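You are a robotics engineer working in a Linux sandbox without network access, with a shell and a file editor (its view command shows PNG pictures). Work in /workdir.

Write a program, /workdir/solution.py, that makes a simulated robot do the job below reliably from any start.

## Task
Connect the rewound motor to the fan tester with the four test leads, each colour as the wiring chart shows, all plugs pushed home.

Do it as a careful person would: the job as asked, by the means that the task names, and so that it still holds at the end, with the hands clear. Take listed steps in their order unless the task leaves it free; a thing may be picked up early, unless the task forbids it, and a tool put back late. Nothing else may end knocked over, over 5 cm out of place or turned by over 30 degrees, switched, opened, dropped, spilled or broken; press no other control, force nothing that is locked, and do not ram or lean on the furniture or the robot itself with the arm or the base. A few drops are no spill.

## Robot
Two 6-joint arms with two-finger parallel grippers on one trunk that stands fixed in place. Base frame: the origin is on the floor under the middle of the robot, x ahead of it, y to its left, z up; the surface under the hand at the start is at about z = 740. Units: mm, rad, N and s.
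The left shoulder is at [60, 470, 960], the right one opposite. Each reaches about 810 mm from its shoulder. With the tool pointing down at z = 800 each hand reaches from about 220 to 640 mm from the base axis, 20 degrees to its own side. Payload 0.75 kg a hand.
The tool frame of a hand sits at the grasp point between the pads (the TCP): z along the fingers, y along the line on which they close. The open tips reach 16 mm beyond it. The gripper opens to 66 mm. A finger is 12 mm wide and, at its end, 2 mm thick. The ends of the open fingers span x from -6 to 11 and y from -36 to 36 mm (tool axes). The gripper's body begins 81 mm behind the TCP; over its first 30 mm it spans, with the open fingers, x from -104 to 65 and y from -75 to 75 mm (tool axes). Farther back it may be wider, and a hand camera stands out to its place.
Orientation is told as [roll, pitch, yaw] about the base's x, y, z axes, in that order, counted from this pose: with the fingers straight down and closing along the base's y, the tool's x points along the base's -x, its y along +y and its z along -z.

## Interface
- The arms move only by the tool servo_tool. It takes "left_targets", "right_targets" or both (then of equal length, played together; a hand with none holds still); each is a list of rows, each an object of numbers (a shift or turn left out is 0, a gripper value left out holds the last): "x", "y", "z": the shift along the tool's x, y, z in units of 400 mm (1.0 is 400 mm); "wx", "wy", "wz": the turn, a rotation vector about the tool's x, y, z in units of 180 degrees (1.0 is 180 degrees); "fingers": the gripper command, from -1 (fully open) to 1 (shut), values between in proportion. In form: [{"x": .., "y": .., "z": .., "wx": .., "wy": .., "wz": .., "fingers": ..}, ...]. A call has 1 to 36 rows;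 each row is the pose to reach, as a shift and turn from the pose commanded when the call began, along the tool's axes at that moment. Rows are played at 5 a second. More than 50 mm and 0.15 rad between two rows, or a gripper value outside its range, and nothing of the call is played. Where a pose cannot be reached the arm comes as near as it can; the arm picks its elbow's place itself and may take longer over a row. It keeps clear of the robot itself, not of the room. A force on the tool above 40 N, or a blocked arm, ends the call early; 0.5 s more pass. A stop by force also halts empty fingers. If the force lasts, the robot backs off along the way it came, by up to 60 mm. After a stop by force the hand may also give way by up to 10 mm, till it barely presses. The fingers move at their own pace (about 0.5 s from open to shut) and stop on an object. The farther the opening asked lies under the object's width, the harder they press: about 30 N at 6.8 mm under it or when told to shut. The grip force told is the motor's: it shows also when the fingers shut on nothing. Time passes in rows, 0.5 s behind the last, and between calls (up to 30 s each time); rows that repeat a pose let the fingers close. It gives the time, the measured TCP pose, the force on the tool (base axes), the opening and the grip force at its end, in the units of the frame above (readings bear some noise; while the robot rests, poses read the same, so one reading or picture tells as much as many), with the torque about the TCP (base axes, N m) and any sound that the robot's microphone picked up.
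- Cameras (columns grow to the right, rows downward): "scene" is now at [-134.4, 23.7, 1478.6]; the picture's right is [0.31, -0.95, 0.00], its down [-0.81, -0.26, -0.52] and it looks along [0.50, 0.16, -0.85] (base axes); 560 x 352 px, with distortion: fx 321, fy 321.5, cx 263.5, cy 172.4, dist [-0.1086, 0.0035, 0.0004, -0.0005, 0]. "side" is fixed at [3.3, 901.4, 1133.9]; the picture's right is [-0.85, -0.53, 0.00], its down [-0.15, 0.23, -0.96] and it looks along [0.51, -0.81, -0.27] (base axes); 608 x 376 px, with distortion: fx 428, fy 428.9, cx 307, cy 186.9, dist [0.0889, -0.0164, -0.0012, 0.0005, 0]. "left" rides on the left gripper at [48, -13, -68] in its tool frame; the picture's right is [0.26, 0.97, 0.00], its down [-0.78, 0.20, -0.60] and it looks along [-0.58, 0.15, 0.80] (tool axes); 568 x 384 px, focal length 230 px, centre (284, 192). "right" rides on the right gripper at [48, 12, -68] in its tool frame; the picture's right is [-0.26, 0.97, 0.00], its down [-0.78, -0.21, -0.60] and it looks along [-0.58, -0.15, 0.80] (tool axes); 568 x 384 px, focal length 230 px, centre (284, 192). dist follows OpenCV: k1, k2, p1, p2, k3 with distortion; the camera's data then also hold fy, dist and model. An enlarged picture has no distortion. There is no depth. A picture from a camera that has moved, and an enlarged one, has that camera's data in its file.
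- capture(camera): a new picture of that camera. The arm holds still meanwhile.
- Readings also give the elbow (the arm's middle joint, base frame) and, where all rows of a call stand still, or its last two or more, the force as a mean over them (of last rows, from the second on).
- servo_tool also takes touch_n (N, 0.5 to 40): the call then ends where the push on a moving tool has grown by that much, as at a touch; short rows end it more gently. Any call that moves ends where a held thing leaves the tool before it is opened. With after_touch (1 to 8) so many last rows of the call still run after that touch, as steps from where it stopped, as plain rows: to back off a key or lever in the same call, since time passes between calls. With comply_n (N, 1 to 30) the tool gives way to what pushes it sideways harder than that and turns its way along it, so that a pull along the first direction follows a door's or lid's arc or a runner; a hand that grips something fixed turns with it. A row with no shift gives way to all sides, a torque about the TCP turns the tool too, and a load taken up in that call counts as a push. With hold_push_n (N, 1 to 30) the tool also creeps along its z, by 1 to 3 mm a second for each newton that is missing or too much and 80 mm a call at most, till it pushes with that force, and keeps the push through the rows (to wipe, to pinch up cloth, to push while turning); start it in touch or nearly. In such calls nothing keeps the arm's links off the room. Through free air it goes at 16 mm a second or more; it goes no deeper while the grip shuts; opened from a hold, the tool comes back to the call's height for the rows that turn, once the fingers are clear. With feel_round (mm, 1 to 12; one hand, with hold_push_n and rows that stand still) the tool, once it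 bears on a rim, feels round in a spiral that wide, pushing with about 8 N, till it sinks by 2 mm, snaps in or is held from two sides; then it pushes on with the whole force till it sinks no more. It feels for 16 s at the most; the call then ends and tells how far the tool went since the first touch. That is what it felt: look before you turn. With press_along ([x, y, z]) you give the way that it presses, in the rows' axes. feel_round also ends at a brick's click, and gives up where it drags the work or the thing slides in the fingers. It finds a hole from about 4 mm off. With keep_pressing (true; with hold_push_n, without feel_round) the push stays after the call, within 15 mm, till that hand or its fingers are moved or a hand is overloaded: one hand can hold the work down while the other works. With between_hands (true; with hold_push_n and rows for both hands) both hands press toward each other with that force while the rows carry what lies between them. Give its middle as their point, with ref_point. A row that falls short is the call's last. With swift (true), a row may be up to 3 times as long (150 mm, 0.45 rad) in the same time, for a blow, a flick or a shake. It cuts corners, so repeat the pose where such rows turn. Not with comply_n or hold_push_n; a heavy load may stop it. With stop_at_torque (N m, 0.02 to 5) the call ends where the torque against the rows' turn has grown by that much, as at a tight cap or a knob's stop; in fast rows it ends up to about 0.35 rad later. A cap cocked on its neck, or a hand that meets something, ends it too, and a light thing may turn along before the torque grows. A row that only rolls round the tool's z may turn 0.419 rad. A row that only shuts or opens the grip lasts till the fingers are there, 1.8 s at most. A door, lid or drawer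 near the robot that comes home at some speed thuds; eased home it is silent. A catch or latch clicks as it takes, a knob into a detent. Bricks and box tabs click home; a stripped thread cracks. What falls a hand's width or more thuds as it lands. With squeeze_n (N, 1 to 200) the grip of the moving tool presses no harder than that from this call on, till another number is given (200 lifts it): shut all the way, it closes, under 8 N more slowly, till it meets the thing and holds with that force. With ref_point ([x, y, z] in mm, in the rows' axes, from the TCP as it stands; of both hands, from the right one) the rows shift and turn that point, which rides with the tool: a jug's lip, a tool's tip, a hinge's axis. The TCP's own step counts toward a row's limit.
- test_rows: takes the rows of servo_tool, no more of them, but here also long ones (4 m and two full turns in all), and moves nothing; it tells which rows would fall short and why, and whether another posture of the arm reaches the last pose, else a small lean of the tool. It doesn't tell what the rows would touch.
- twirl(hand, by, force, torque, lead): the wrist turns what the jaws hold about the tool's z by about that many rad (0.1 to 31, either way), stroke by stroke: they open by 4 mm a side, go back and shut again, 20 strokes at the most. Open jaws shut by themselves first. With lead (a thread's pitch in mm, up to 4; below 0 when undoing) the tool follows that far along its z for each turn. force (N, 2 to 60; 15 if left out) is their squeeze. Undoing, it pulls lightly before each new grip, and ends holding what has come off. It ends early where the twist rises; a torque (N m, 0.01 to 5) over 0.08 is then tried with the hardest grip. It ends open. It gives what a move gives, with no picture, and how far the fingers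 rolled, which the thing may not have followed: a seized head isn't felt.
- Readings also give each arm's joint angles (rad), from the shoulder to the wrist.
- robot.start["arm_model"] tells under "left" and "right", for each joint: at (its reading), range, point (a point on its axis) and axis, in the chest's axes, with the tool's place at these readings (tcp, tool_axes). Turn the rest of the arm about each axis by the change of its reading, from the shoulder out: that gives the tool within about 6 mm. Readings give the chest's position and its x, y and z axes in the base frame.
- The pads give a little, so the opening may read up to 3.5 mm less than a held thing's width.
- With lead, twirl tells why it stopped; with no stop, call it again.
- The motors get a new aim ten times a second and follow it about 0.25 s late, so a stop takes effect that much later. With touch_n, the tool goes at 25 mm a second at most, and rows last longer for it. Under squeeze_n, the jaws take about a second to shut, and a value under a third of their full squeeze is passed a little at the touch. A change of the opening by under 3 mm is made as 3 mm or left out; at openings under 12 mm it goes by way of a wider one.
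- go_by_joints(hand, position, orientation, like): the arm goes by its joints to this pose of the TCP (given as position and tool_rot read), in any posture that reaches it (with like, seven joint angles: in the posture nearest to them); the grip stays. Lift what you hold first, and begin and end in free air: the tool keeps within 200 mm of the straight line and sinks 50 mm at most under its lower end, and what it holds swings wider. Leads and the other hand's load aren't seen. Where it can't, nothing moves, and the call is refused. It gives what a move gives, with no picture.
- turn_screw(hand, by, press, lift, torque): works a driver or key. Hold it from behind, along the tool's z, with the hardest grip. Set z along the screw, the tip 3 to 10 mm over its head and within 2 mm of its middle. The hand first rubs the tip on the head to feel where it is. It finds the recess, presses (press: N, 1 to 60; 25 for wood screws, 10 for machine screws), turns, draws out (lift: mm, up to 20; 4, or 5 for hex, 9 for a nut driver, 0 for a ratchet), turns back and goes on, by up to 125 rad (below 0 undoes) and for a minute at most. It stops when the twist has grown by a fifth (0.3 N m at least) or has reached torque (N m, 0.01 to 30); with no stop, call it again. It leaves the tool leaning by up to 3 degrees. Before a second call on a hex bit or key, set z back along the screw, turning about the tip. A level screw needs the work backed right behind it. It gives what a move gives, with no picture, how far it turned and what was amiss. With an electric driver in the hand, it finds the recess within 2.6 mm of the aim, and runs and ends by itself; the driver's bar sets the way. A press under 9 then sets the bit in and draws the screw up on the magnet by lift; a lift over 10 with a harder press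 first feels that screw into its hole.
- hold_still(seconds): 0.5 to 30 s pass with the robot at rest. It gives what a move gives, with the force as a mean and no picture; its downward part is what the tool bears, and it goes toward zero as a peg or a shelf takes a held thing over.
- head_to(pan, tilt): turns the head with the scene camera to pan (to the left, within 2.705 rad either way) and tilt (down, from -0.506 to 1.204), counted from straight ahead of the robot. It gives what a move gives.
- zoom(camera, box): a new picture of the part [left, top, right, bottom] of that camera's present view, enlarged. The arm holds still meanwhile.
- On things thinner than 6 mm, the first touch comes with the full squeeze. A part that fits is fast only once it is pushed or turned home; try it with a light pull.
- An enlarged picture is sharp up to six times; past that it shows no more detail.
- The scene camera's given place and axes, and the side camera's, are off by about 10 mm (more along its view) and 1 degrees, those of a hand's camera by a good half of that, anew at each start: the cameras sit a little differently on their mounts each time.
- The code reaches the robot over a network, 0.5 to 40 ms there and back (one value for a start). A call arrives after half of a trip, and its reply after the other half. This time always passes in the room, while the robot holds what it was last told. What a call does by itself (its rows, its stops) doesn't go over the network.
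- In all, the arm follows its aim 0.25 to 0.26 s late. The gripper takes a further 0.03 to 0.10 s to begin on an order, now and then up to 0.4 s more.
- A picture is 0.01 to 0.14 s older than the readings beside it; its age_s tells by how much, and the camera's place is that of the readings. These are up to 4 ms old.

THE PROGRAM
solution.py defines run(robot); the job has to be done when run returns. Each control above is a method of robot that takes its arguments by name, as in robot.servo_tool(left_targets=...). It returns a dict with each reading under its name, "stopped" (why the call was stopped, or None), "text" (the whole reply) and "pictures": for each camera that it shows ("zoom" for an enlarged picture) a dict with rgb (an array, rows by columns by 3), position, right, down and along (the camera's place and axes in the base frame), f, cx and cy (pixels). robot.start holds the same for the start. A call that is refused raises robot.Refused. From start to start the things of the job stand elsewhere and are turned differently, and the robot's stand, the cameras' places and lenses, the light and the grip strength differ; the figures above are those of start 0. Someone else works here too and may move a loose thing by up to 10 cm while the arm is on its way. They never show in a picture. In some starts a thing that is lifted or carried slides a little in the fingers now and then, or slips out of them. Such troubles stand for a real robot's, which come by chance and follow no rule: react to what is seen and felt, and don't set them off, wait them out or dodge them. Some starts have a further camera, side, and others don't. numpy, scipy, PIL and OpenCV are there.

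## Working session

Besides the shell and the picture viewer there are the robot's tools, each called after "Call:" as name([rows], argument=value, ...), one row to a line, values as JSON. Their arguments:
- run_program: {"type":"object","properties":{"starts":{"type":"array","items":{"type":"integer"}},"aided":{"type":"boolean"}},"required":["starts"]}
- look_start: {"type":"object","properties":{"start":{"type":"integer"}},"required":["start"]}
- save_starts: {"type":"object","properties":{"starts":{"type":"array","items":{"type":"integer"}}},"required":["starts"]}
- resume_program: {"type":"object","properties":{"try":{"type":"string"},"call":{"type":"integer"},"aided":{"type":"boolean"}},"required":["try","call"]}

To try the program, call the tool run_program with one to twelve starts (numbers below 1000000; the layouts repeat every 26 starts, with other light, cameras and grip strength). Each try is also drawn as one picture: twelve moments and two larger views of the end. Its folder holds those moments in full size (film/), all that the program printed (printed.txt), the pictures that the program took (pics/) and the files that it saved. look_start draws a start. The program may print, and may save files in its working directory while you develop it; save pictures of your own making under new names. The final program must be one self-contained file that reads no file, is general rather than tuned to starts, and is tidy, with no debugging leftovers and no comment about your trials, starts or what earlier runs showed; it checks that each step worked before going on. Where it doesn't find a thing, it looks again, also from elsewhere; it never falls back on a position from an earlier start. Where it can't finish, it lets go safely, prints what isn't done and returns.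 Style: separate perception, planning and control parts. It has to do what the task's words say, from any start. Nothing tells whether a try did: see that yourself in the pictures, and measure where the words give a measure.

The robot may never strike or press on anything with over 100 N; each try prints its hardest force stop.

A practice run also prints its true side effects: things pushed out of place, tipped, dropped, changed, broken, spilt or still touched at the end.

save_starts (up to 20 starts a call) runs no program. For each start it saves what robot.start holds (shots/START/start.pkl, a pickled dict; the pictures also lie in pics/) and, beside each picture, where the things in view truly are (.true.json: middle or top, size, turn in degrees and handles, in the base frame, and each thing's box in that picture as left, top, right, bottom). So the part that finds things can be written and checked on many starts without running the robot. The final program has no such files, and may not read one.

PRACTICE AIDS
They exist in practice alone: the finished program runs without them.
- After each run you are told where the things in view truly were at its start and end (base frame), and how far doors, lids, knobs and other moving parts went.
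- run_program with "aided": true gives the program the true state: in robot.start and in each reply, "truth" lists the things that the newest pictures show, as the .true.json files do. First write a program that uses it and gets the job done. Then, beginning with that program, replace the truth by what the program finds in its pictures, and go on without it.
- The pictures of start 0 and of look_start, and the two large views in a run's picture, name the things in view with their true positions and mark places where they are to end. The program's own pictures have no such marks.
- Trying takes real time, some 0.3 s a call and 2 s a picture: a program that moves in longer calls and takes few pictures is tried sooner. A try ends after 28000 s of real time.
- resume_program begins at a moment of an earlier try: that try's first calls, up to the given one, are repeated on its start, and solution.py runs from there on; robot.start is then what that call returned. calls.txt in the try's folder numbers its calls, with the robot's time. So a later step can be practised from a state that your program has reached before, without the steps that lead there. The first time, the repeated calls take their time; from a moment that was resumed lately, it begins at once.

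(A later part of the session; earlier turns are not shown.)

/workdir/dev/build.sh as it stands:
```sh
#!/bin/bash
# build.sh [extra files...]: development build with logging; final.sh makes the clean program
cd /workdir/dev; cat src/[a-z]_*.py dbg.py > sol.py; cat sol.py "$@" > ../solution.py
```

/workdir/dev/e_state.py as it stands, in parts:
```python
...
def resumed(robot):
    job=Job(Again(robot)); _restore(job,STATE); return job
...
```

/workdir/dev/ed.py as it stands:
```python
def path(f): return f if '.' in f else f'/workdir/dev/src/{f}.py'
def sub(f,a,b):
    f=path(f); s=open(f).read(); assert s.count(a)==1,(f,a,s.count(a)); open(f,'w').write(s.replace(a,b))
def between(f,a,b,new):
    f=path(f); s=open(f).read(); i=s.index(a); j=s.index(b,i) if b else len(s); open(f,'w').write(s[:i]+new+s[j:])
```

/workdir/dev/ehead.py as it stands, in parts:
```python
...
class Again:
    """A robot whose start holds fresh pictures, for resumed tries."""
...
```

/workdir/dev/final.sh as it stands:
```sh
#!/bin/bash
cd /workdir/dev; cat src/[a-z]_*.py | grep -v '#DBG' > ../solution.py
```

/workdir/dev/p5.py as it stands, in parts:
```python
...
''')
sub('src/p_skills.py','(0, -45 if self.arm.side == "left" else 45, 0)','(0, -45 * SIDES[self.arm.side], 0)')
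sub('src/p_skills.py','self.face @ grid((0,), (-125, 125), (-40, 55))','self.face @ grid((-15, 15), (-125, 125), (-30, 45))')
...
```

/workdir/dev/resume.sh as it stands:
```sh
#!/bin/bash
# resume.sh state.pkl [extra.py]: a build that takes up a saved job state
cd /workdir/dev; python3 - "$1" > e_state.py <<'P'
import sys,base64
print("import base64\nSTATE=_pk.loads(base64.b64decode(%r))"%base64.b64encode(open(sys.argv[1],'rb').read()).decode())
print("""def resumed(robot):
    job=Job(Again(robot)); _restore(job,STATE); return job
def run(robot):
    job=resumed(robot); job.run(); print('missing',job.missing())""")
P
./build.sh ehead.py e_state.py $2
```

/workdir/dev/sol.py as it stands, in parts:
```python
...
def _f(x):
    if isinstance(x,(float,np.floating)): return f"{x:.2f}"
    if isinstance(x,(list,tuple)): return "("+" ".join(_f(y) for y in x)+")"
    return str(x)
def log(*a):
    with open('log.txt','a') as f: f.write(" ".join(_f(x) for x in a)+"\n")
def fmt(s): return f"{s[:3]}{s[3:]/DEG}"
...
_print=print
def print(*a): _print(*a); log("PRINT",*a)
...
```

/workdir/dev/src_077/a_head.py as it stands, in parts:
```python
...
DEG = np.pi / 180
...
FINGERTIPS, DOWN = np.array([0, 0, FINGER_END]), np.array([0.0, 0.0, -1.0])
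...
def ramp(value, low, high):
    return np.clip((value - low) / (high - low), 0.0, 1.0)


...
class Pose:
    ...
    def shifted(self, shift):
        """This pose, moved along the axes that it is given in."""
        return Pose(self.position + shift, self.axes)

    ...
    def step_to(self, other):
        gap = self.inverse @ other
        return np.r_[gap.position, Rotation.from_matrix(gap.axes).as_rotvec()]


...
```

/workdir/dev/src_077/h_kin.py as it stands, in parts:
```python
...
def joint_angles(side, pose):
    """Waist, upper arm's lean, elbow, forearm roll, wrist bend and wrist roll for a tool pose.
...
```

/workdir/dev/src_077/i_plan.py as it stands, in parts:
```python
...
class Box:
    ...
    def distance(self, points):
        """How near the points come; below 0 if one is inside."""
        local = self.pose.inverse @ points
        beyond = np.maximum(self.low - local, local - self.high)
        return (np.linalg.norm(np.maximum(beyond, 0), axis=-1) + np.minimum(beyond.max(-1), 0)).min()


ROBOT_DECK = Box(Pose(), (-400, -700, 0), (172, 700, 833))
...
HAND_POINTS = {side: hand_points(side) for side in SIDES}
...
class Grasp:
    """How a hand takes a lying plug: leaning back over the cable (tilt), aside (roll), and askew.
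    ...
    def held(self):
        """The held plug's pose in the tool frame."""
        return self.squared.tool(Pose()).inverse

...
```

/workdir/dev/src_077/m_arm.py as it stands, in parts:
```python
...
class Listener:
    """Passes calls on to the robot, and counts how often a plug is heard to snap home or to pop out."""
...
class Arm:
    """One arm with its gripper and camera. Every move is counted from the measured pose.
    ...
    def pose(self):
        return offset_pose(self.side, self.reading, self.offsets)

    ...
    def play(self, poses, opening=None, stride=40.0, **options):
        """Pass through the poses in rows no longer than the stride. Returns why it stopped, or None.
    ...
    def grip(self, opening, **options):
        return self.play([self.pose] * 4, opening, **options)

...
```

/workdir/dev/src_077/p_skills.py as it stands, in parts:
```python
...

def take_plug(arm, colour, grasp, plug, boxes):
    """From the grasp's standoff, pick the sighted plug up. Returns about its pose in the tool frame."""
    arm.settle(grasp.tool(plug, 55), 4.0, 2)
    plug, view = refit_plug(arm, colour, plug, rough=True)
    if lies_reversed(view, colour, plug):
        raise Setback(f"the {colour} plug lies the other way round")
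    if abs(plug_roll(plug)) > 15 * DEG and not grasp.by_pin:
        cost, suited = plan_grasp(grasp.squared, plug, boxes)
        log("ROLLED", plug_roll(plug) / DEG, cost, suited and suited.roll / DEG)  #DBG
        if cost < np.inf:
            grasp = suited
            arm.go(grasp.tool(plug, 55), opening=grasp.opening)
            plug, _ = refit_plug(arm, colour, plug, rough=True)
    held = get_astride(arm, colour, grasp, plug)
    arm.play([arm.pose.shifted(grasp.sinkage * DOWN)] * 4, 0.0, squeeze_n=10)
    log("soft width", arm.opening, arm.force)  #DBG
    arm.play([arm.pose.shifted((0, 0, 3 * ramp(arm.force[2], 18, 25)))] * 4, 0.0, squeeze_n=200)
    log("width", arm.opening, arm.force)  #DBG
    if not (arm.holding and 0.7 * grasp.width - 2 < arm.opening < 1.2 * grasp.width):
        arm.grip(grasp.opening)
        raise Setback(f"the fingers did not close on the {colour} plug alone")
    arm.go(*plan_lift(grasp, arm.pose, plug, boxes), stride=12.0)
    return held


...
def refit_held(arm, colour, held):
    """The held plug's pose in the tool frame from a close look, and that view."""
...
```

```bash
cd /workdir/dev; cat > t54.py <<'E'
import glob,re,numpy as np
rows=[]
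for f in sorted(glob.glob('/workdir/runs/07[0157]_*/log.txt')+glob.glob('/workdir/runs/06[37]_*/log.txt')):
    ch=None
    for l in open(f):
        n=[float(x) for x in re.findall(r'-?\d+\.?\d*',l)]
        if l.startswith('CHOICE') and 'inf' not in l: ch=(l.split()[4][1],*n[1:5],'True' in l); roll=None
        if l.startswith('ROLLED'): roll=n
        if l.startswith('astride'): a=n
        if l.startswith('soft width'): s=n
        if l.startswith('width'): rows.append((f[14:28],ch,roll,a,s,n))
F=np.array([[np.linalg.norm(r[k][-3:]) for k in(3,4,5)] for r in rows]); print(len(rows),np.percentile(F,[10,50,90,97,100],axis=0).round())
for i in np.argsort(-F[:,1:].max(1))[:30]: print(*rows[i])
E
python3 t54.py
```

```text
630 [[10. 10. 10.]
 [13. 15. 15.]
 [17. 22. 19.]
 [19. 26. 21.]
 [25. 35. 22.]]
067_start5210/ ('r', 35.0, 20.0, 30.0, 0.0, False) None [-0.92, 1.56, 2.26, -6.0, -2.7, 17.3] [24.6, -20.3, -9.9, 26.8] [12.0, -4.2, -2.9, 12.0]
077_start15612 ('l', 20.0, -20.0, -15.0, 0.0, False) None [-0.53, -0.34, 0.91, -5.2, 2.1, 13.6] [19.2, -18.4, 6.5, 25.0] [11.8, -10.3, 5.4, 13.1]
071_start10412 ('l', 20.0, -20.0, -15.0, 0.0, False) None [0.6, -0.24, 1.51, -8.7, 6.1, 14.4] [18.1, -13.9, 6.1, 27.7] [11.8, -5.2, 2.9, 9.2]
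071_start10410 ('r', 35.0, 20.0, 30.0, 0.0, False) None [-1.74, 2.12, 2.17, -9.0, -5.2, 14.6] [23.1, -16.9, -8.4, 24.7] [12.1, -2.9, -0.8, 9.9]
075_start13019 ('l', 20.0, -15.0, -15.0, 0.0, False) None [-2.3, -2.01, 0.75, 0.5, 0.6, 12.9] [15.8, -14.1, 1.3, 26.3] [11.9, -6.7, 0.0, 17.6]
063_start2610/ ('l', 20.0, -10.0, -15.0, 0.0, False) None [-2.16, -0.92, 1.02, -3.1, -0.5, 13.6] [16.6, -12.1, -1.2, 26.8] [12.0, -8.3, 0.3, 14.9]
063_start2600/ ('l', 20.0, -15.0, -15.0, 0.0, False) None [-1.33, -2.27, 0.19, -5.9, 0.5, 12.8] [18.6, -15.6, 1.4, 24.7] [11.8, -7.4, 0.0, 12.7]
077_start15606 ('l', 20.0, -15.0, -15.0, 0.0, False) None [-0.05, -2.09, 1.8, -6.6, 1.0, 13.1] [18.8, -15.6, 0.9, 24.3] [11.8, -8.7, 1.0, 11.3]
067_start5203/ ('r', 35.0, 20.0, 30.0, 0.0, False) None [-1.39, 0.42, 3.36, -5.7, -2.6, 13.7] [23.3, -13.6, -9.1, 23.7] [11.9, -8.5, -11.1, 11.9]
077_start15610 ('l', 20.0, -5.0, -15.0, 0.0, False) None [-1.85, -0.81, 0.67, -4.2, 1.7, 13.8] [13.4, -13.3, 1.1, 25.4] [12.0, -9.8, 1.6, 15.9]
067_start5203/ ('l', 20.0, -20.0, -15.0, 0.0, False) None [-1.05, -1.03, 1.08, -3.9, -0.1, 15.1] [16.5, -13.7, 2.9, 24.8] [11.9, -3.1, 0.3, 10.1]
070_start7802/ ('l', 20.0, -15.0, -15.0, 0.0, False) None [-0.25, -0.94, 0.81, -4.8, 1.6, 14.8] [16.4, -10.6, 1.8, 26.2] [12.0, -4.8, 2.1, 12.2]
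067_start5210/ ('l', 20.0, -5.0, -15.0, 0.0, False) None [-0.53, -2.22, 1.45, -0.6, -0.7, 10.7] [12.9, -12.3, -0.1, 25.3] [12.0, -8.4, 0.6, 16.7]
077_start15600 ('l', 20.0, -5.0, 0.0, 0.0, False) None [-0.16, -0.72, 0.59, -6.5, 2.5, 15.0] [13.0, -12.9, 0.7, 24.6] [12.2, -11.9, 3.4, 17.3]
075_start13007 ('l', 20.0, -10.0, -15.0, 0.0, False) None [0.01, -2.28, 0.41, -4.0, 4.9, 12.6] [19.1, -10.3, 3.6, 24.9] [11.9, -2.2, 0.4, 4.0]
071_start10410 ('l', 20.0, -15.0, -15.0, 0.0, False) None [0.89, -0.57, 0.73, -5.3, 3.5, 13.2] [15.6, -13.4, 5.1, 22.9] [12.1, -8.3, 4.1, 15.5]
070_start7819/ ('l', 20.0, -15.0, -15.0, 0.0, False) None [-0.8, -0.76, 0.67, -1.5, -0.5, 13.8] [17.7, -12.1, 1.0, 23.3] [11.9, -1.0, -0.8, 4.3]
063_start2615/ ('r', 35.0, 20.0, 30.0, 0.0, False) None [-1.99, 0.87, 1.99, -1.0, -3.3, 15.3] [19.5, -9.2, -6.1, 23.8] [12.0, -3.4, -2.7, 15.8]
077_start15610 ('l', 20.0, -15.0, -15.0, 0.0, False) None [-2.95, -0.86, 0.75, -0.9, -0.4, 13.9] [12.9, -11.4, 0.7, 23.6] [12.0, -7.2, 0.6, 17.7]
077_start15616 ('r', 25.0, 20.0, 15.0, 0.0, False) None [-2.37, 1.62, 2.07, -2.7, -2.5, 14.1] [16.0, -9.9, -7.3, 23.1] [12.2, -8.9, -7.8, 18.7]
070_start7811/ ('l', 20.0, -20.0, -15.0, 0.0, False) None [0.29, -0.55, 0.92, -4.9, 1.8, 10.9] [16.2, -14.0, 4.7, 21.5] [11.8, -8.0, 3.3, 13.8]
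077_start15618 ('l', 20.0, -10.0, -15.0, 0.0, False) None [-0.7, -2.39, 0.47, -2.2, 2.8, 14.9] [12.9, -9.7, 3.1, 23.9] [12.0, -5.9, 2.0, 17.3]
077_start15608 ('l', 25.0, -10.0, -15.0, 0.0, False) None [0.03, -1.61, 1.43, -3.6, 2.7, 12.8] [19.5, -12.6, 3.6, 22.2] [12.0, -6.9, 2.5, 13.4]
075_start13002 ('l', 20.0, -15.0, -15.0, 0.0, False) None [0.85, 0.49, 0.36, -9.6, 4.0, 13.2] [17.8, -10.9, 2.7, 22.8] [12.0, -7.1, 2.3, 12.4]
075_start13016 ('l', 20.0, -15.0, -30.0, 0.0, False) None [-0.93, -1.91, 2.94, -4.9, 4.5, 13.0] [21.1, -10.4, 3.8, 22.6] [11.8, -3.8, 2.6, 11.8]
067_start5210/ ('l', 20.0, -15.0, -15.0, 0.0, False) None [-1.13, -0.85, 0.87, -1.1, -0.9, 14.7] [16.8, -12.4, 5.5, 21.0] [12.0, -8.0, 3.0, 13.8]
063_start2608/ ('l', 25.0, -10.0, -15.0, 0.0, False) None [1.99, -2.22, 1.07, -3.7, 1.1, 14.6] [15.0, -10.8, 4.1, 22.0] [11.9, -8.0, 3.1, 16.3]
077_start15609 ('r', 25.0, 5.0, 0.0, 0.0, False) None [-0.38, 0.05, 0.59, -7.1, -2.9, 13.6] [13.0, -10.9, -3.1, 22.1] [11.8, -10.2, -4.9, 14.7]
067_start5203/ ('r', 30.0, 10.0, 15.0, 0.0, False) None [-0.46, 0.8, 1.49, -0.5, -0.2, 14.3] [14.5, -10.3, -8.3, 21.0] [12.1, -6.7, -4.8, 15.1]
067_start5219/ ('l', 20.0, -15.0, -15.0, 0.0, False) None [0.95, -0.7, 0.95, -3.8, 2.1, 13.6] [17.3, -10.8, 2.0, 21.9] [11.9, -6.9, 2.3, 15.2]
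```

```bash
cd /workdir/dev; cat ehead.py; cat > e24.py <<'E'
MODE='old'
def run(robot):
    arm=Arm(Listener(Again(robot)),'left')
    def say(n,s=None): print(n,arm.pose.position.round(1),arm.opening,arm.force,(s or '')[:40])
    tool=arm.pose; roll=np.arcsin(tool.axes[2,1]); print('roll',roll/DEG, 'deck', [ROBOT_DECK.distance(tool@p) for p in HAND_POINTS['left']], joint_angles('left',tool).round(2).tolist())
    g=Grasp('left',20*DEG,roll,15*DEG); say('start')
    say('soft',arm.play([arm.pose.shifted(g.sinkage*DOWN)]*4,0.0,squeeze_n=10))
    if MODE=='old':
        say('hard',arm.play([arm.pose.shifted((0,0,3*ramp(arm.force[2],18,25)))]*4,0.0,squeeze_n=200))
    else:
        say('ease',arm.play([arm.pose.shifted((0,0,3*ramp(arm.force[2],15,25)+3*ramp(arm.opening-g.width,1,5)))]*2))
        say('hard',arm.grip(0.0,squeeze_n=200))
    say('lift',arm.play([arm.pose.shifted((0,0,8))],stride=12.0))
    say('lift',arm.play([arm.pose.shifted((0,0,50))],stride=12.0))
    arm.calibrate; held,v=refit_held(arm,'black',g.held); print(fmt(g.held.step_to(held)))
E
./build.sh ehead.py e24.py
```

```text
def things(r):
    t=r['truth']; return t['things'] if isinstance(t,dict) else t
class Bare(Arm):
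    def __init__(s,robot,side):
        s.robot,s.side,s.twist=Listener(robot),side,Pose(); s.read(robot.start)
    def read(s,r): Arm.read(s,r); s.reply=r
class Exp:
    def __init__(s,robot,side,col,head,inst,depth):
        s.robot,s.col,s.inst=robot,col,inst; s.a=a=Bare(robot,side); s.A=turn('z',head*DEG); s.n=s.A[:,0]; s.p0=a.pose; s.d0=depth
        s.pt=a.pose.inverse@(a.pose@(0,0,13)+29*s.n)
    def off(s): return (s.a.pose@s.pt-s.p0@s.pt)@s.A+(s.d0,0,0)
    def show(s,tag):
        a=s.a; _print(tag,s.off(),Rotation.from_matrix(a.pose.axes@s.p0.axes.T).as_rotvec()@s.A/DEG,'F',np.round(a.force@s.A),a.robot.heard["snap"],(a.reply['stopped'] or '')[30:60])
    def tr(s):
        T=things(s.robot.capture(camera='scene'))+things(s.robot.capture(camera=s.a.side))
        _print({(*t['centre'],t['yaw'] if t['name']==s.inst else t['tilt']) for t in T if t['name']==s.inst or t['name']==s.col+' test plug' and t['centre'][2]>770})
def thrust(push,steps,**opt):
    arm=push.arm; pivot=Pose(push.start@push.point); poses=[]; here=joint_angles(arm.side,arm.reading); rows=[]
    for force,travel in steps:
        place=push.start.shifted(travel*push.direction)
        wrench=force*np.r_[push.direction,np.cross(arm.reading.axes@push.point,push.direction)]
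        aim=joint_angles(arm.side,place)+jacobian(arm.side,arm.reading).T@wrench/JOINT_STIFFNESS
        st=arm.reading.step_to(arm_frames(arm.side,here+wrapped(aim-push.aim))[2]); _print('   row',st[:3],st[3:]/DEG)
        rows.append(dict(zip(("x","y","z","wx","wy","wz"),(st/np.repeat((400,np.pi),3)).tolist())))
    push.aim=aim; r=arm.robot.servo_tool(**{arm.side+'_targets':rows},**opt); arm.read(r); return r['stopped']
class Again:
    """A robot whose start holds fresh pictures, for resumed tries."""
    def __init__(s,robot):
        s.robot=robot; r=dict(robot.hold_still(seconds=0.5)); r['pictures']={c:robot.capture(camera=c)['pictures'][c] for c in ('left','right')}; s.start=r
    def __getattr__(s,n): return getattr(s.robot,n)
def apply2(push,force,travel,swing=(0,0,0),hold=1):
    """force: vector in base axes"""
    arm,pivot=push.arm,Pose(push.start@push.point)
    place=(pivot.stepped(np.r_[travel*push.direction,swing])@pivot.inverse)@push.start
    wrench=np.r_[force,np.cross(arm.reading.axes@push.point,force)]
    aim=joint_angles(arm.side,place)+jacobian(arm.side,arm.reading).T@wrench/JOINT_STIFFNESS
    turns,push.aim=wrapped(aim-push.aim),aim
    return arm.play([arm_frames(arm.side,joint_angles(arm.side,arm.reading)+turns)[2]@arm.twist]*hold)
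class Push2(Push):
    FR=np.zeros(6)
    def __init__(s,arm,direction,point):
        Push.__init__(s,arm,direction,point); s.aim=arm.reading; s.joints=joint_angles(arm.side,arm.reading)
        s.lead=s.ways=np.sign(joint_angles(arm.side,arm.reading.shifted(4*direction))-s.joints); s.twist=0
    def apply(s,force,travel,twist=0):
        arm,pivot=s.arm,Pose(s.start@s.point)
        place=(pivot.stepped(np.r_[travel*s.direction,twist*s.direction])@pivot.inverse)@s.start
        wrench=force*np.r_[s.direction,np.cross(place.axes@s.point,s.direction)]
        joints=joint_angles(arm.side,place)
        if twist!=s.twist: s.ways=np.sign(wrapped(joints-s.joints))
        s.joints,s.twist=joints,twist
        aim=arm_frames(arm.side,joints+jacobian(arm.side,place).T@wrench/JOINT_STIFFNESS+s.FR*(s.ways-s.lead))[2]
        step,s.aim=s.aim.inverse@aim,aim
        return arm.play([arm.reading@step@arm.twist])
```

Call:
resume_program(try="078_start15607", call=458)

```text
start 15607: the program ran to its end; ended at 703 s after 8 calls; force stops 1, the hardest at 40 N; side effects: tl black lead a is still touched; picture: runs/079_start15607/film.png
truly, at the start (base frame, mm): yellow test lead middle [254.0, 100.0, 743.0]; yellow test plug middle [294.0, 369.0, 746.0], turned -25.0 degrees; black test lead middle [261.0, 24.0, 743.0]; black test plug middle [226.0, 281.0, 746.0], turned -81.0 degrees; black test plug middle [289.0, -231.0, 746.0], turned -11.0 degrees; red test lead middle [341.0, 87.0, 744.0]; red test plug middle [377.0, 350.0, 746.0], turned -87.0 degrees; red test plug middle [352.0, -133.0, 749.0], turned -26.0 degrees; blue test lead middle [341.0, -48.0, 743.0]; blue test plug middle [349.0, 210.0, 746.0], turned 161.0 degrees;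 blue test plug middle [320.0, -303.0, 746.0], turned -11.0 degrees; fan tester middle [503.0, -128.0, 815.0], turned -103.0 degrees; rewound motor middle [507.0, 118.0, 805.0], turned -90.0 degrees; cabin fan rotor middle [287.0, -474.0, 754.0], turned -50.0 degrees; wiring chart middle [713.0, 5.0, 928.0], turned -93.0 degrees
truly, at the end (base frame, mm): yellow test lead middle [265.0, 39.0, 752.0]; yellow test plug middle [421.0, 51.0, 788.0], turned -94.0 degrees; black test lead middle [258.0, 67.0, 764.0]; black test plug middle [222.0, 287.0, 801.0], turned -176.0 degrees; black test plug middle [437.0, -48.0, 788.0], turned 81.0 degrees; red test lead middle [312.0, 6.0, 757.0]; red test plug middle [422.0, 189.0, 788.0], turned -88.0 degrees; red test plug middle [412.0, -183.0, 788.0], turned 81.0 degrees; blue test lead middle [316.0, -21.0, 759.0]; blue test plug middle [421.0, 97.0, 788.0], turned 88.0 degrees; blue test plug middle [429.0, -93.0, 788.0], turned -99.0 degrees; knurled thumb screw middle [288.0, -622.0, 757.0], turned -90.0 degrees; knurled thumb screw middle [242.0, -622.0, 757.0], turned -90.0 degrees; cabin fan rotor middle [287.0, -474.0, 754.0], turned -50.0 degrees; cabin fan rear guard middle [470.0, -560.0, 762.0], turned -78.0 degrees; rewound motor middle [508.0, 119.0, 805.0], turned -90.0 degrees
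roll 19.283939207254587 deck [np.float64(33.28795667379447), np.float64(25.950816798568557)] [-0.76, 0.64, 1.98, -0.13, 0.93, -2.35]
start [229.4 280.3 761.4] 29.6 [ 6.2 -6.2  8.8] 
soft [230.7 282.5 759.1] 15.6 [ 2.4 -1.1  8.3] 
hard [228.9 283.1 759.1] 11.8 [-2.2  3.   0.7] stopped in row 1 (left hand): the force 
lift [227.5 284.3 763. ] 11.8 [ 1.  -1.4 -5.9] 
lift [226.4 284.6 811.9] 11.8 [-0.2 -0.5 -5.3] 
[-4.9 -0.2 -0.8][-0.  -0.6  0. ]
```

```bash
cd /workdir/dev; sed -i "s/MODE='old'/MODE='new'/" e24.py; ./build.sh ehead.py e24.py
```

```text
(no output)
```

Call:
resume_program(try="078_start15607", call=458)

```text
start 15607: the program ran to its end; ended at 704 s after 9 calls; force stops 1, the hardest at 40 N; side effects: tl black lead a is still touched; picture: runs/080_start15607/film.png
truly, at the start (base frame, mm): yellow test lead middle [254.0, 100.0, 743.0]; yellow test plug middle [294.0, 369.0, 746.0], turned -25.0 degrees; black test lead middle [261.0, 24.0, 743.0]; black test plug middle [226.0, 281.0, 746.0], turned -81.0 degrees; black test plug middle [289.0, -231.0, 746.0], turned -11.0 degrees; red test lead middle [341.0, 87.0, 744.0]; red test plug middle [377.0, 350.0, 746.0], turned -87.0 degrees; red test plug middle [352.0, -133.0, 749.0], turned -26.0 degrees; blue test lead middle [341.0, -48.0, 743.0]; blue test plug middle [349.0, 210.0, 746.0], turned 161.0 degrees; blue test plug middle [320.0, -303.0, 746.0], turned -11.0 degrees; fan tester middle [503.0, -128.0, 815.0], turned -103.0 degrees; rewound motor middle [507.0, 118.0, 805.0], turned -90.0 degrees; cabin fan rotor middle [287.0, -474.0, 754.0], turned -50.0 degrees; wiring chart middle [713.0, 5.0, 928.0], turned -93.0 degrees
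truly, at the end (base frame, mm): yellow test lead middle [265.0, 39.0, 752.0]; yellow test plug middle [421.0, 51.0, 788.0], turned -94.0 degrees; black test lead middle [258.0, 67.0, 765.0]; black test plug middle [223.0, 288.0, 802.0], turned -174.0 degrees; black test plug middle [437.0, -48.0, 788.0], turned 81.0 degrees; red test lead middle [312.0, 6.0, 757.0]; red test plug middle [422.0, 189.0, 788.0], turned -88.0 degrees; red test plug middle [412.0, -183.0, 788.0], turned 81.0 degrees; blue test lead middle [316.0, -21.0, 759.0]; blue test plug middle [421.0, 97.0, 788.0], turned 88.0 degrees; blue test plug middle [429.0, -93.0, 788.0], turned -99.0 degrees; knurled thumb screw middle [288.0, -622.0, 757.0], turned -90.0 degrees; knurled thumb screw middle [242.0, -622.0, 757.0], turned -90.0 degrees; cabin fan rotor middle [287.0, -474.0, 754.0], turned -50.0 degrees; cabin fan rear guard middle [470.0, -560.0, 762.0], turned -78.0 degrees; rewound motor middle [508.0, 119.0, 805.0], turned -90.0 degrees
roll 19.28393920725459 deck [np.float64(33.27893941398892), np.float64(25.993607266517746)] [-0.76, 0.64, 1.98, -0.13, 0.93, -2.35]
start [229.4 280.5 761.4] 29.6 [ 5.4 -6.1  8.8] 
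soft [230.8 282.4 759.2] 15.6 [ 2.9 -1.   9.1] 
ease [230.7 282.5 759.2] 15.6 [ 3.7 -2.   6.8] 
hard [229.5 283.2 759.2] 12.2 [-1.3  2.5  0.5] stopped in row 2 (left hand): the force 
lift [227.8 284.1 763.7] 12.2 [ 1.8 -1.6 -5.8] 
lift [226.4 285.6 812.5] 12.2 [ 0.3 -0.9 -5.5] 
[-4.2  0.2 -1.7][ 0.  -0.2 -0. ]
```

```bash
cd /workdir/dev; python3 - <<'E'
from ed import sub
sub('e24.py',"""    else:
""","""    elif MODE=='steps':
        for n in (14,18,23,200): say(f'sq{n}',arm.grip(0.0,squeeze_n=n))
    else:
""")
sub('e24.py',"MODE='new'","MODE='steps'")
E
./build.sh ehead.py e24.py
```

```text
(no output)
```

Call:
resume_program(try="078_start15607", call=458)

```text
start 15607: the program ran to its end; ended at 709 s after 11 calls; force stops 0; side effects: tl black lead a is still touched; picture: runs/081_start15607/film.png
truly, at the start (base frame, mm): yellow test lead middle [254.0, 100.0, 743.0]; yellow test plug middle [294.0, 369.0, 746.0], turned -25.0 degrees; black test lead middle [261.0, 24.0, 743.0]; black test plug middle [226.0, 281.0, 746.0], turned -81.0 degrees; black test plug middle [289.0, -231.0, 746.0], turned -11.0 degrees; red test lead middle [341.0, 87.0, 744.0]; red test plug middle [377.0, 350.0, 746.0], turned -87.0 degrees; red test plug middle [352.0, -133.0, 749.0], turned -26.0 degrees; blue test lead middle [341.0, -48.0, 743.0]; blue test plug middle [349.0, 210.0, 746.0], turned 161.0 degrees; blue test plug middle [320.0, -303.0, 746.0], turned -11.0 degrees; fan tester middle [503.0, -128.0, 815.0], turned -103.0 degrees; rewound motor middle [507.0, 118.0, 805.0], turned -90.0 degrees; cabin fan rotor middle [287.0, -474.0, 754.0], turned -50.0 degrees; wiring chart middle [713.0, 5.0, 928.0], turned -93.0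 degrees
truly, at the end (base frame, mm): yellow test lead middle [265.0, 39.0, 752.0]; yellow test plug middle [421.0, 51.0, 788.0], turned -94.0 degrees; black test lead middle [258.0, 68.0, 764.0]; black test plug middle [220.0, 290.0, 801.0], turned 177.0 degrees; black test plug middle [437.0, -48.0, 788.0], turned 81.0 degrees; red test lead middle [312.0, 6.0, 757.0]; red test plug middle [422.0, 189.0, 788.0], turned -88.0 degrees; red test plug middle [412.0, -183.0, 788.0], turned 81.0 degrees; blue test lead middle [316.0, -21.0, 759.0]; blue test plug middle [421.0, 97.0, 788.0], turned 88.0 degrees; blue test plug middle [429.0, -93.0, 788.0], turned -100.0 degrees; knurled thumb screw middle [288.0, -622.0, 757.0], turned -90.0 degrees; knurled thumb screw middle [242.0, -622.0, 757.0], turned -90.0 degrees; cabin fan rotor middle [287.0, -474.0, 754.0], turned -50.0 degrees; cabin fan rear guard middle [470.0, -560.0, 762.0], turned -78.0 degrees; rewound motor middle [508.0, 119.0, 805.0], turned -90.0 degrees
roll 19.28393920725459 deck [np.float64(33.27893941398892), np.float64(25.993607266517746)] [-0.76, 0.64, 1.98, -0.13, 0.93, -2.35]
start [229.4 280.5 761.4] 29.6 [ 5.4 -6.1  8.8] 
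soft [230.8 282.4 759.2] 15.6 [ 2.9 -1.   9.1] 
sq14 [230.7 282.5 759.2] 15.2 [ 3.1 -1.2  9.7] 
sq18 [230.6 282.5 759.2] 15.2 [ 3.8 -2.   9.8] 
sq23 [230.5 282.6 759.2] 15.2 [ 3.6 -1.6 10.3] 
sq200 [230.4 282.6 759.3] 14.8 [ 1.8 -1.  11.9] 
lift [225.3 286.5 760.4] 11.8 [ 4.5 -3.2 -7.1] 
lift [223.4 287.2 810. ] 11.8 [ 1.7 -1.4 -4.4] 
[-4.   0.  -1.3][ -0.  -11.3  -0. ]
```

```bash
cd /workdir/dev; python3 - <<'E'
from ed import sub
sub('e24.py',"""    else:
""","""    elif MODE=='air':
        say('up',arm.play([arm.pose.shifted((0,0,7))]*2))
        say('hard',arm.grip(0.0,squeeze_n=200))
    else:
""")
sub('e24.py',"MODE='steps'\n","MODE='air'\n")
E
head -1 e24.py; ./build.sh ehead.py e24.py
```

```text
MODE='air'
```

Call:
resume_program(try="078_start15607", call=458)

```text
start 15607: the program ran to its end; ended at 706 s after 9 calls; force stops 0; side effects: tl black lead a is still touched; picture: runs/082_start15607/film.png
truly, at the start (base frame, mm): yellow test lead middle [254.0, 100.0, 743.0]; yellow test plug middle [294.0, 369.0, 746.0], turned -25.0 degrees; black test lead middle [261.0, 24.0, 743.0]; black test plug middle [226.0, 281.0, 746.0], turned -81.0 degrees; black test plug middle [289.0, -231.0, 746.0], turned -11.0 degrees; red test lead middle [341.0, 87.0, 744.0]; red test plug middle [377.0, 350.0, 746.0], turned -87.0 degrees; red test plug middle [352.0, -133.0, 749.0], turned -26.0 degrees; blue test lead middle [341.0, -48.0, 743.0]; blue test plug middle [349.0, 210.0, 746.0], turned 161.0 degrees; blue test plug middle [320.0, -303.0, 746.0], turned -11.0 degrees; fan tester middle [503.0, -128.0, 815.0], turned -103.0 degrees; rewound motor middle [507.0, 118.0, 805.0], turned -90.0 degrees; cabin fan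 rotor middle [287.0, -474.0, 754.0], turned -50.0 degrees; wiring chart middle [713.0, 5.0, 928.0], turned -93.0 degrees
truly, at the end (base frame, mm): yellow test lead middle [265.0, 39.0, 752.0]; yellow test plug middle [421.0, 51.0, 788.0], turned -94.0 degrees; black test lead middle [258.0, 68.0, 765.0]; black test plug middle [218.0, 291.0, 803.0], turned -174.0 degrees; black test plug middle [437.0, -48.0, 788.0], turned 81.0 degrees; red test lead middle [312.0, 6.0, 757.0]; red test plug middle [422.0, 189.0, 788.0], turned -88.0 degrees; red test plug middle [412.0, -183.0, 788.0], turned 81.0 degrees; blue test lead middle [316.0, -21.0, 759.0]; blue test plug middle [421.0, 97.0, 788.0], turned 88.0 degrees; blue test plug middle [429.0, -93.0, 788.0], turned -100.0 degrees; knurled thumb screw middle [288.0, -622.0, 757.0], turned -90.0 degrees; knurled thumb screw middle [242.0, -622.0, 757.0], turned -90.0 degrees; cabin fan rotor middle [287.0, -474.0, 754.0], turned -50.0 degrees; cabin fan rear guard middle [470.0, -560.0, 762.0], turned -78.0 degrees; rewound motor middle [508.0, 119.0, 805.0], turned -90.0 degrees
roll 19.28393920725459 deck [np.float64(33.27893941398892), np.float64(25.993607266517746)] [-0.76, 0.64, 1.98, -0.13, 0.93, -2.35]
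start [229.4 280.5 761.4] 29.6 [ 5.4 -6.1  8.8] 
soft [230.8 282.4 759.2] 15.6 [ 2.9 -1.   9.1] 
up [225.7 286.  760.3] 12.2 [ 2.9 -2.4 -2.1] 
hard [225.6 286.1 760.3] 11.8 [ 3.5 -1.5 -2.5] 
lift [224.3 286.3 766.1] 11.8 [ 3.4 -2.5 -6. ] 
lift [222.1 288.4 815. ] 11.8 [ 0.5 -0.8 -5.5] 
[-4.8 -0.  -2.1][-0.  -0.1  0. ]
```

```bash
cd /workdir/dev; python3 - <<'E'
from ed import sub
sub('src/p_skills.py','''    arm.play([arm.pose.shifted(grasp.sinkage * DOWN)] * 4, 0.0, squeeze_n=10)
    log("soft width", arm.opening, arm.force)  #DBG
    arm.play([arm.pose.shifted((0, 0, 3 * ramp(arm.force[2], 18, 25)))] * 4, 0.0, squeeze_n=200)
    log("width", arm.opening, arm.force)  #DBG
''','''    close_on(arm, grasp)
''')
sub('src/p_skills.py','''def take_plug(arm''','''def close_on(arm, grasp):
    """Shut the fingers gently, ease them up if they stick or bear on the bench, and then squeeze."""
    arm.play([arm.pose.shifted(grasp.sinkage * DOWN)] * 4, 0.0, squeeze_n=10)
    log("soft width", arm.opening, arm.force)  #DBG
    for _ in range(4):
        if arm.opening > grasp.width + 0.7 or arm.force[2] > 18:
            arm.play([arm.pose.shifted(-2.5 * DOWN)])
            log("  eased", arm.opening, arm.force, arm.pose.position)  #DBG
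    arm.grip(0.0, squeeze_n=200)
    log("width", arm.opening, arm.force)  #DBG


def take_plug(arm''')
E
cat > e25.py <<'E'
def run(robot):
    job=resumed(robot); arm=job.arms['left']; log=_print; globals()['log']=lambda *a:_print(*[_f(x) for x in a])
    g=Grasp('left',TILT*DEG,ROLL*DEG,SKEW*DEG); _print(arm.pose.position)
    close_on(arm,g); arm.play([arm.pose.shifted((0,0,60))],stride=12.0); refit_held(arm,COL,g.held)
E
for r in 067_start5210 070_start7819 075_start13007; do grep "stopped: stopped" ../runs/$r/log.txt | awk '{print $NF}'; ls ../runs/$r | grep state | tr '\n' ' '; echo; done
echo "TILT,ROLL,SKEW,COL=20,-15,-15,'blue'" | cat - e25.py > e25a.py; ./resume.sh $(ls ../runs/070_start7819/state_1*.pkl | head -1) e25a.py
```

```text
441
state_117.pkl state_178.pkl state_235.pkl state_292.pkl state_350.pkl state_421.pkl state_482.pkl 
76
state_115.pkl state_180.pkl state_219.pkl state_277.pkl state_338.pkl state_395.pkl state_474.pkl state_532.pkl 
267
state_109.pkl state_178.pkl state_244.pkl state_307.pkl state_380.pkl state_443.pkl state_504.pkl 
```

Call:
resume_program(try="070_start7819", call=74)

```text
start 7819: the program ran to its end; ended at 171 s after 8 calls; force stops 0; side effects: tl blue lead a is still touched; picture: runs/083_start7819/film.png
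truly, at the start (base frame, mm): yellow test lead middle [357.0, 241.0, 743.0]; yellow test plug middle [389.0, 510.0, 746.0], turned -34.0 degrees; yellow test plug middle [319.0, -26.0, 746.0], turned -26.0 degrees; black test lead middle [362.0, 97.0, 743.0]; black test plug middle [386.0, 355.0, 746.0], turned -86.0 degrees; black test plug middle [349.0, -161.0, 746.0], turned -6.0 degrees; red test lead middle [417.0, 204.0, 743.0]; red test plug middle [429.0, 476.0, 746.0], turned -123.0 degrees; red test plug middle [408.0, -67.0, 746.0], turned -26.0 degrees; blue test lead middle [462.0, 105.0, 743.0]; blue test plug middle [467.0, 366.0, 746.0], turned -152.0 degrees; blue test plug middle [461.0, -154.0, 746.0], turned -18.0 degrees; rewound motor middle [617.0, 272.0, 805.0], turned -74.0 degrees; fan tester middle [622.0, 26.0, 815.0], turned -84.0 degrees; cabin fan rotor middle [387.0, -324.0, 754.0], turned -50.0 degrees
truly, at the end (base frame, mm): yellow test lead middle [357.0, 241.0, 743.0]; yellow test plug middle [389.0, 510.0, 746.0], turned -34.0 degrees; yellow test plug middle [319.0, -26.0, 746.0], turned -26.0 degrees; black test lead middle [362.0, 97.0, 743.0]; black test plug middle [386.0, 355.0, 746.0], turned -86.0 degrees; black test plug middle [349.0, -161.0, 746.0], turned -6.0 degrees; red test lead middle [417.0, 204.0, 743.0]; red test plug middle [429.0, 476.0, 746.0], turned -123.0 degrees; red test plug middle [408.0, -67.0, 746.0], turned -26.0 degrees; blue test lead middle [452.0, 110.0, 755.0]; blue test plug middle [460.0, 367.0, 794.0], turned -15.0 degrees; blue test plug middle [462.0, -150.0, 746.0], turned 152.0 degrees; rewound motor middle [617.0, 272.0, 805.0], turned -74.0 degrees; knurled thumb screw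 middle [342.0, -472.0, 757.0], turned -90.0 degrees; knurled thumb screw middle [388.0, -472.0, 757.0], turned -90.0 degrees; cabin fan rotor middle [387.0, -324.0, 754.0], turned -50.0 degrees
[467.4 362.6 760. ]
soft width 17.30 [-11.8   2.5  23.8]
  eased 12.60 [-8.2  3.7 10.9] [463.3 363.6 757.9]
width 11.90 [-6.1  1.3 10.8]
held [-1.4  0.1  0.2][-0.  0.  0.] abs [-1.4  0.1  0.2][-0.  0.  0.] 1.00 66
```

```bash
cd /workdir/dev; echo "TILT,ROLL,SKEW,COL=20,-10,-15,'red'" | cat - e25.py > e25a.py; ./resume.sh ../runs/075_start13007/state_244.pkl e25a.py
```

```text
(no output)
```

Call:
resume_program(try="075_start13007", call=265)

```text
start 13007: the program ran to its end; ended at 447 s after 9 calls; force stops 0; side effects: tl red lead a is still touched; picture: runs/084_start13007/film.png
truly, at the start (base frame, mm): yellow test lead middle [254.0, 100.0, 743.0]; yellow test plug middle [294.0, 369.0, 746.0], turned -25.0 degrees; black test lead middle [261.0, 24.0, 743.0]; black test plug middle [226.0, 281.0, 746.0], turned -81.0 degrees; black test plug middle [289.0, -231.0, 746.0], turned -11.0 degrees; red test lead middle [341.0, 87.0, 744.0]; red test plug middle [377.0, 350.0, 746.0], turned -87.0 degrees; red test plug middle [352.0, -133.0, 749.0], turned -26.0 degrees; blue test lead middle [341.0, -48.0, 743.0]; blue test plug middle [349.0, 210.0, 746.0], turned 161.0 degrees; blue test plug middle [320.0, -303.0, 746.0], turned -11.0 degrees; fan tester middle [503.0, -128.0, 815.0], turned -103.0 degrees; rewound motor middle [507.0, 118.0, 805.0], turned -90.0 degrees; wiring chart middle [713.0, 5.0, 928.0], turned -93.0 degrees; cabin fan rotor middle [287.0, -474.0, 754.0], turned -50.0 degrees
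truly, at the end (base frame, mm): yellow test lead middle [254.0, 99.0, 743.0]; yellow test plug middle [294.0, 369.0, 746.0], turned -24.0 degrees; black test lead middle [251.0, 68.0, 751.0]; black test plug middle [226.0, 286.0, 746.0], turned -109.0 degrees; black test plug middle [439.0, -47.0, 788.0], turned 84.0 degrees; red test lead middle [313.0, 16.0, 761.0]; red test plug middle [358.0, 268.0, 799.0], turned -26.0 degrees; red test plug middle [413.0, -182.0, 788.0], turned -99.0 degrees; blue test lead middle [319.0, -58.0, 751.0]; blue test plug middle [422.0, 95.0, 788.0], turned -89.0 degrees; blue test plug middle [321.0, -305.0, 746.0], turned -172.0 degrees; rewound motor middle [507.0, 118.0, 805.0], turned -90.0 degrees; knurled thumb screw middle [288.0, -622.0, 757.0], turned -90.0 degrees; cabin fan rotor middle [287.0, -474.0, 754.0], turned -50.0 degrees; knurled thumb screw middle [242.0, -622.0, 757.0], turned -90.0 degrees; cabin fan rear guard middle [470.0, -560.0, 762.0], turned -78.0 degrees
[359.5 263.  757.5]
soft width 18.80 [-10.1   3.7  24.6]
  eased 14.50 [-7.1  3.9 13.8] [354.4 264.6 756.3]
  eased 12.50 [-2.8  0.   7.6] [355.7 263.3 756.4]
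width 11.90 [-2.3  1.1  5.3]
held [-2.5  0.2  0.5][ 0.   0.6 -0. ] abs [-2.5  0.2  0.5][ 0.   0.6 -0. ] 1.00 64
```

```bash
cd /workdir/dev; echo "TILT,ROLL,SKEW,COL=30,0,0,'yellow'" | cat - e25.py > e25a.py; ./resume.sh ../runs/067_start5210/state_421.pkl e25a.py
```

```text
(no output)
```

Call:
resume_program(try="067_start5210", call=439)

```text
start 5210: the program ran to its end; ended at 663 s after 8 calls; force stops 0; side effects: tl yellow lead a is still touched; picture: runs/085_start5210/film.png
truly, at the start (base frame, mm): yellow test lead middle [297.0, 197.0, 743.0]; yellow test plug middle [294.0, 469.0, 746.0], turned -25.0 degrees; yellow test plug middle [301.0, -75.0, 746.0], turned -32.0 degrees; black test lead middle [328.0, 57.0, 743.0]; black test plug middle [347.0, 317.0, 746.0], turned -100.0 degrees; black test plug middle [310.0, -202.0, 746.0], turned -32.0 degrees; red test lead middle [396.0, 124.0, 743.0]; red test plug middle [401.0, 397.0, 746.0], turned -121.0 degrees; red test plug middle [394.0, -147.0, 746.0], turned -24.0 degrees; blue test lead middle [481.0, 44.0, 743.0]; blue test plug middle [426.0, 298.0, 746.0], turned -139.0 degrees; blue test plug middle [539.0, -209.0, 746.0], turned -5.0 degrees; rewound motor middle [571.0, 236.0, 805.0], turned -79.0 degrees; fan tester middle [588.0, -11.0, 815.0], turned -86.0 degrees; cabin fan rotor middle [337.0, -374.0, 754.0], turned -50.0 degrees
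truly, at the end (base frame, mm): yellow test lead middle [299.0, 198.0, 758.0]; yellow test plug middle [293.0, 467.0, 803.0], turned -70.0 degrees; yellow test plug middle [301.0, -75.0, 746.0], turned 101.0 degrees; black test lead middle [364.0, 133.0, 763.0]; black test plug middle [483.0, 244.0, 788.0], turned -77.0 degrees; black test plug middle [504.0, 52.0, 789.0], turned -58.0 degrees; red test lead middle [395.0, 89.0, 757.0]; red test plug middle [475.0, 289.0, 788.0], turned -77.0 degrees; red test plug middle [515.0, -86.0, 788.0], turned -87.0 degrees; blue test lead middle [373.0, 93.0, 759.0]; blue test plug middle [492.0, 198.0, 788.0], turned -78.0 degrees; blue test plug middle [507.0, 6.0, 788.0], turned -87.0 degrees; knurled thumb screw middle [338.0, -522.0, 757.0], turned -90.0 degrees; knurled thumb screw middle [292.0, -522.0, 757.0], turned -90.0 degrees; cabin fan rotor middle [337.0, -374.0, 754.0], turned -50.0 degrees; cabin fan rear guard middle [520.0, -460.0, 762.0], turned -78.0 degrees
[294.5 468.5 756.7]
soft width 21.00 [-3.4  0.  15.5]
  eased 12.60 [0.1 1.4 1.8] [295.6 467.8 757. ]
width 12.00 [-0.5  1.1  0.4]
held [-6.1  0.3 -0.6][ 0.   0.3 -0.1] abs [-5.6  0.3  0.3][-0.  10.3 -0.1] 1.00 58
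```

```bash
cd /workdir/dev; python3 - <<'E'
from ed import sub
sub('src/p_skills.py','''        if arm.opening > grasp.width + 0.7 or arm.force[2] > 18:
            arm.play([arm.pose.shifted(-2.5 * DOWN)])
            log("  eased", arm.opening, arm.force, arm.pose.position)  #DBG
''','''        if arm.opening < grasp.width + 0.7 and arm.force[2] < 18:
            break
        arm.play([arm.pose.shifted(-2.5 * DOWN)])
        log("  eased", arm.opening, arm.force, arm.pose.position)  #DBG
''')
E
./build.sh
```

```text
(no output)
```

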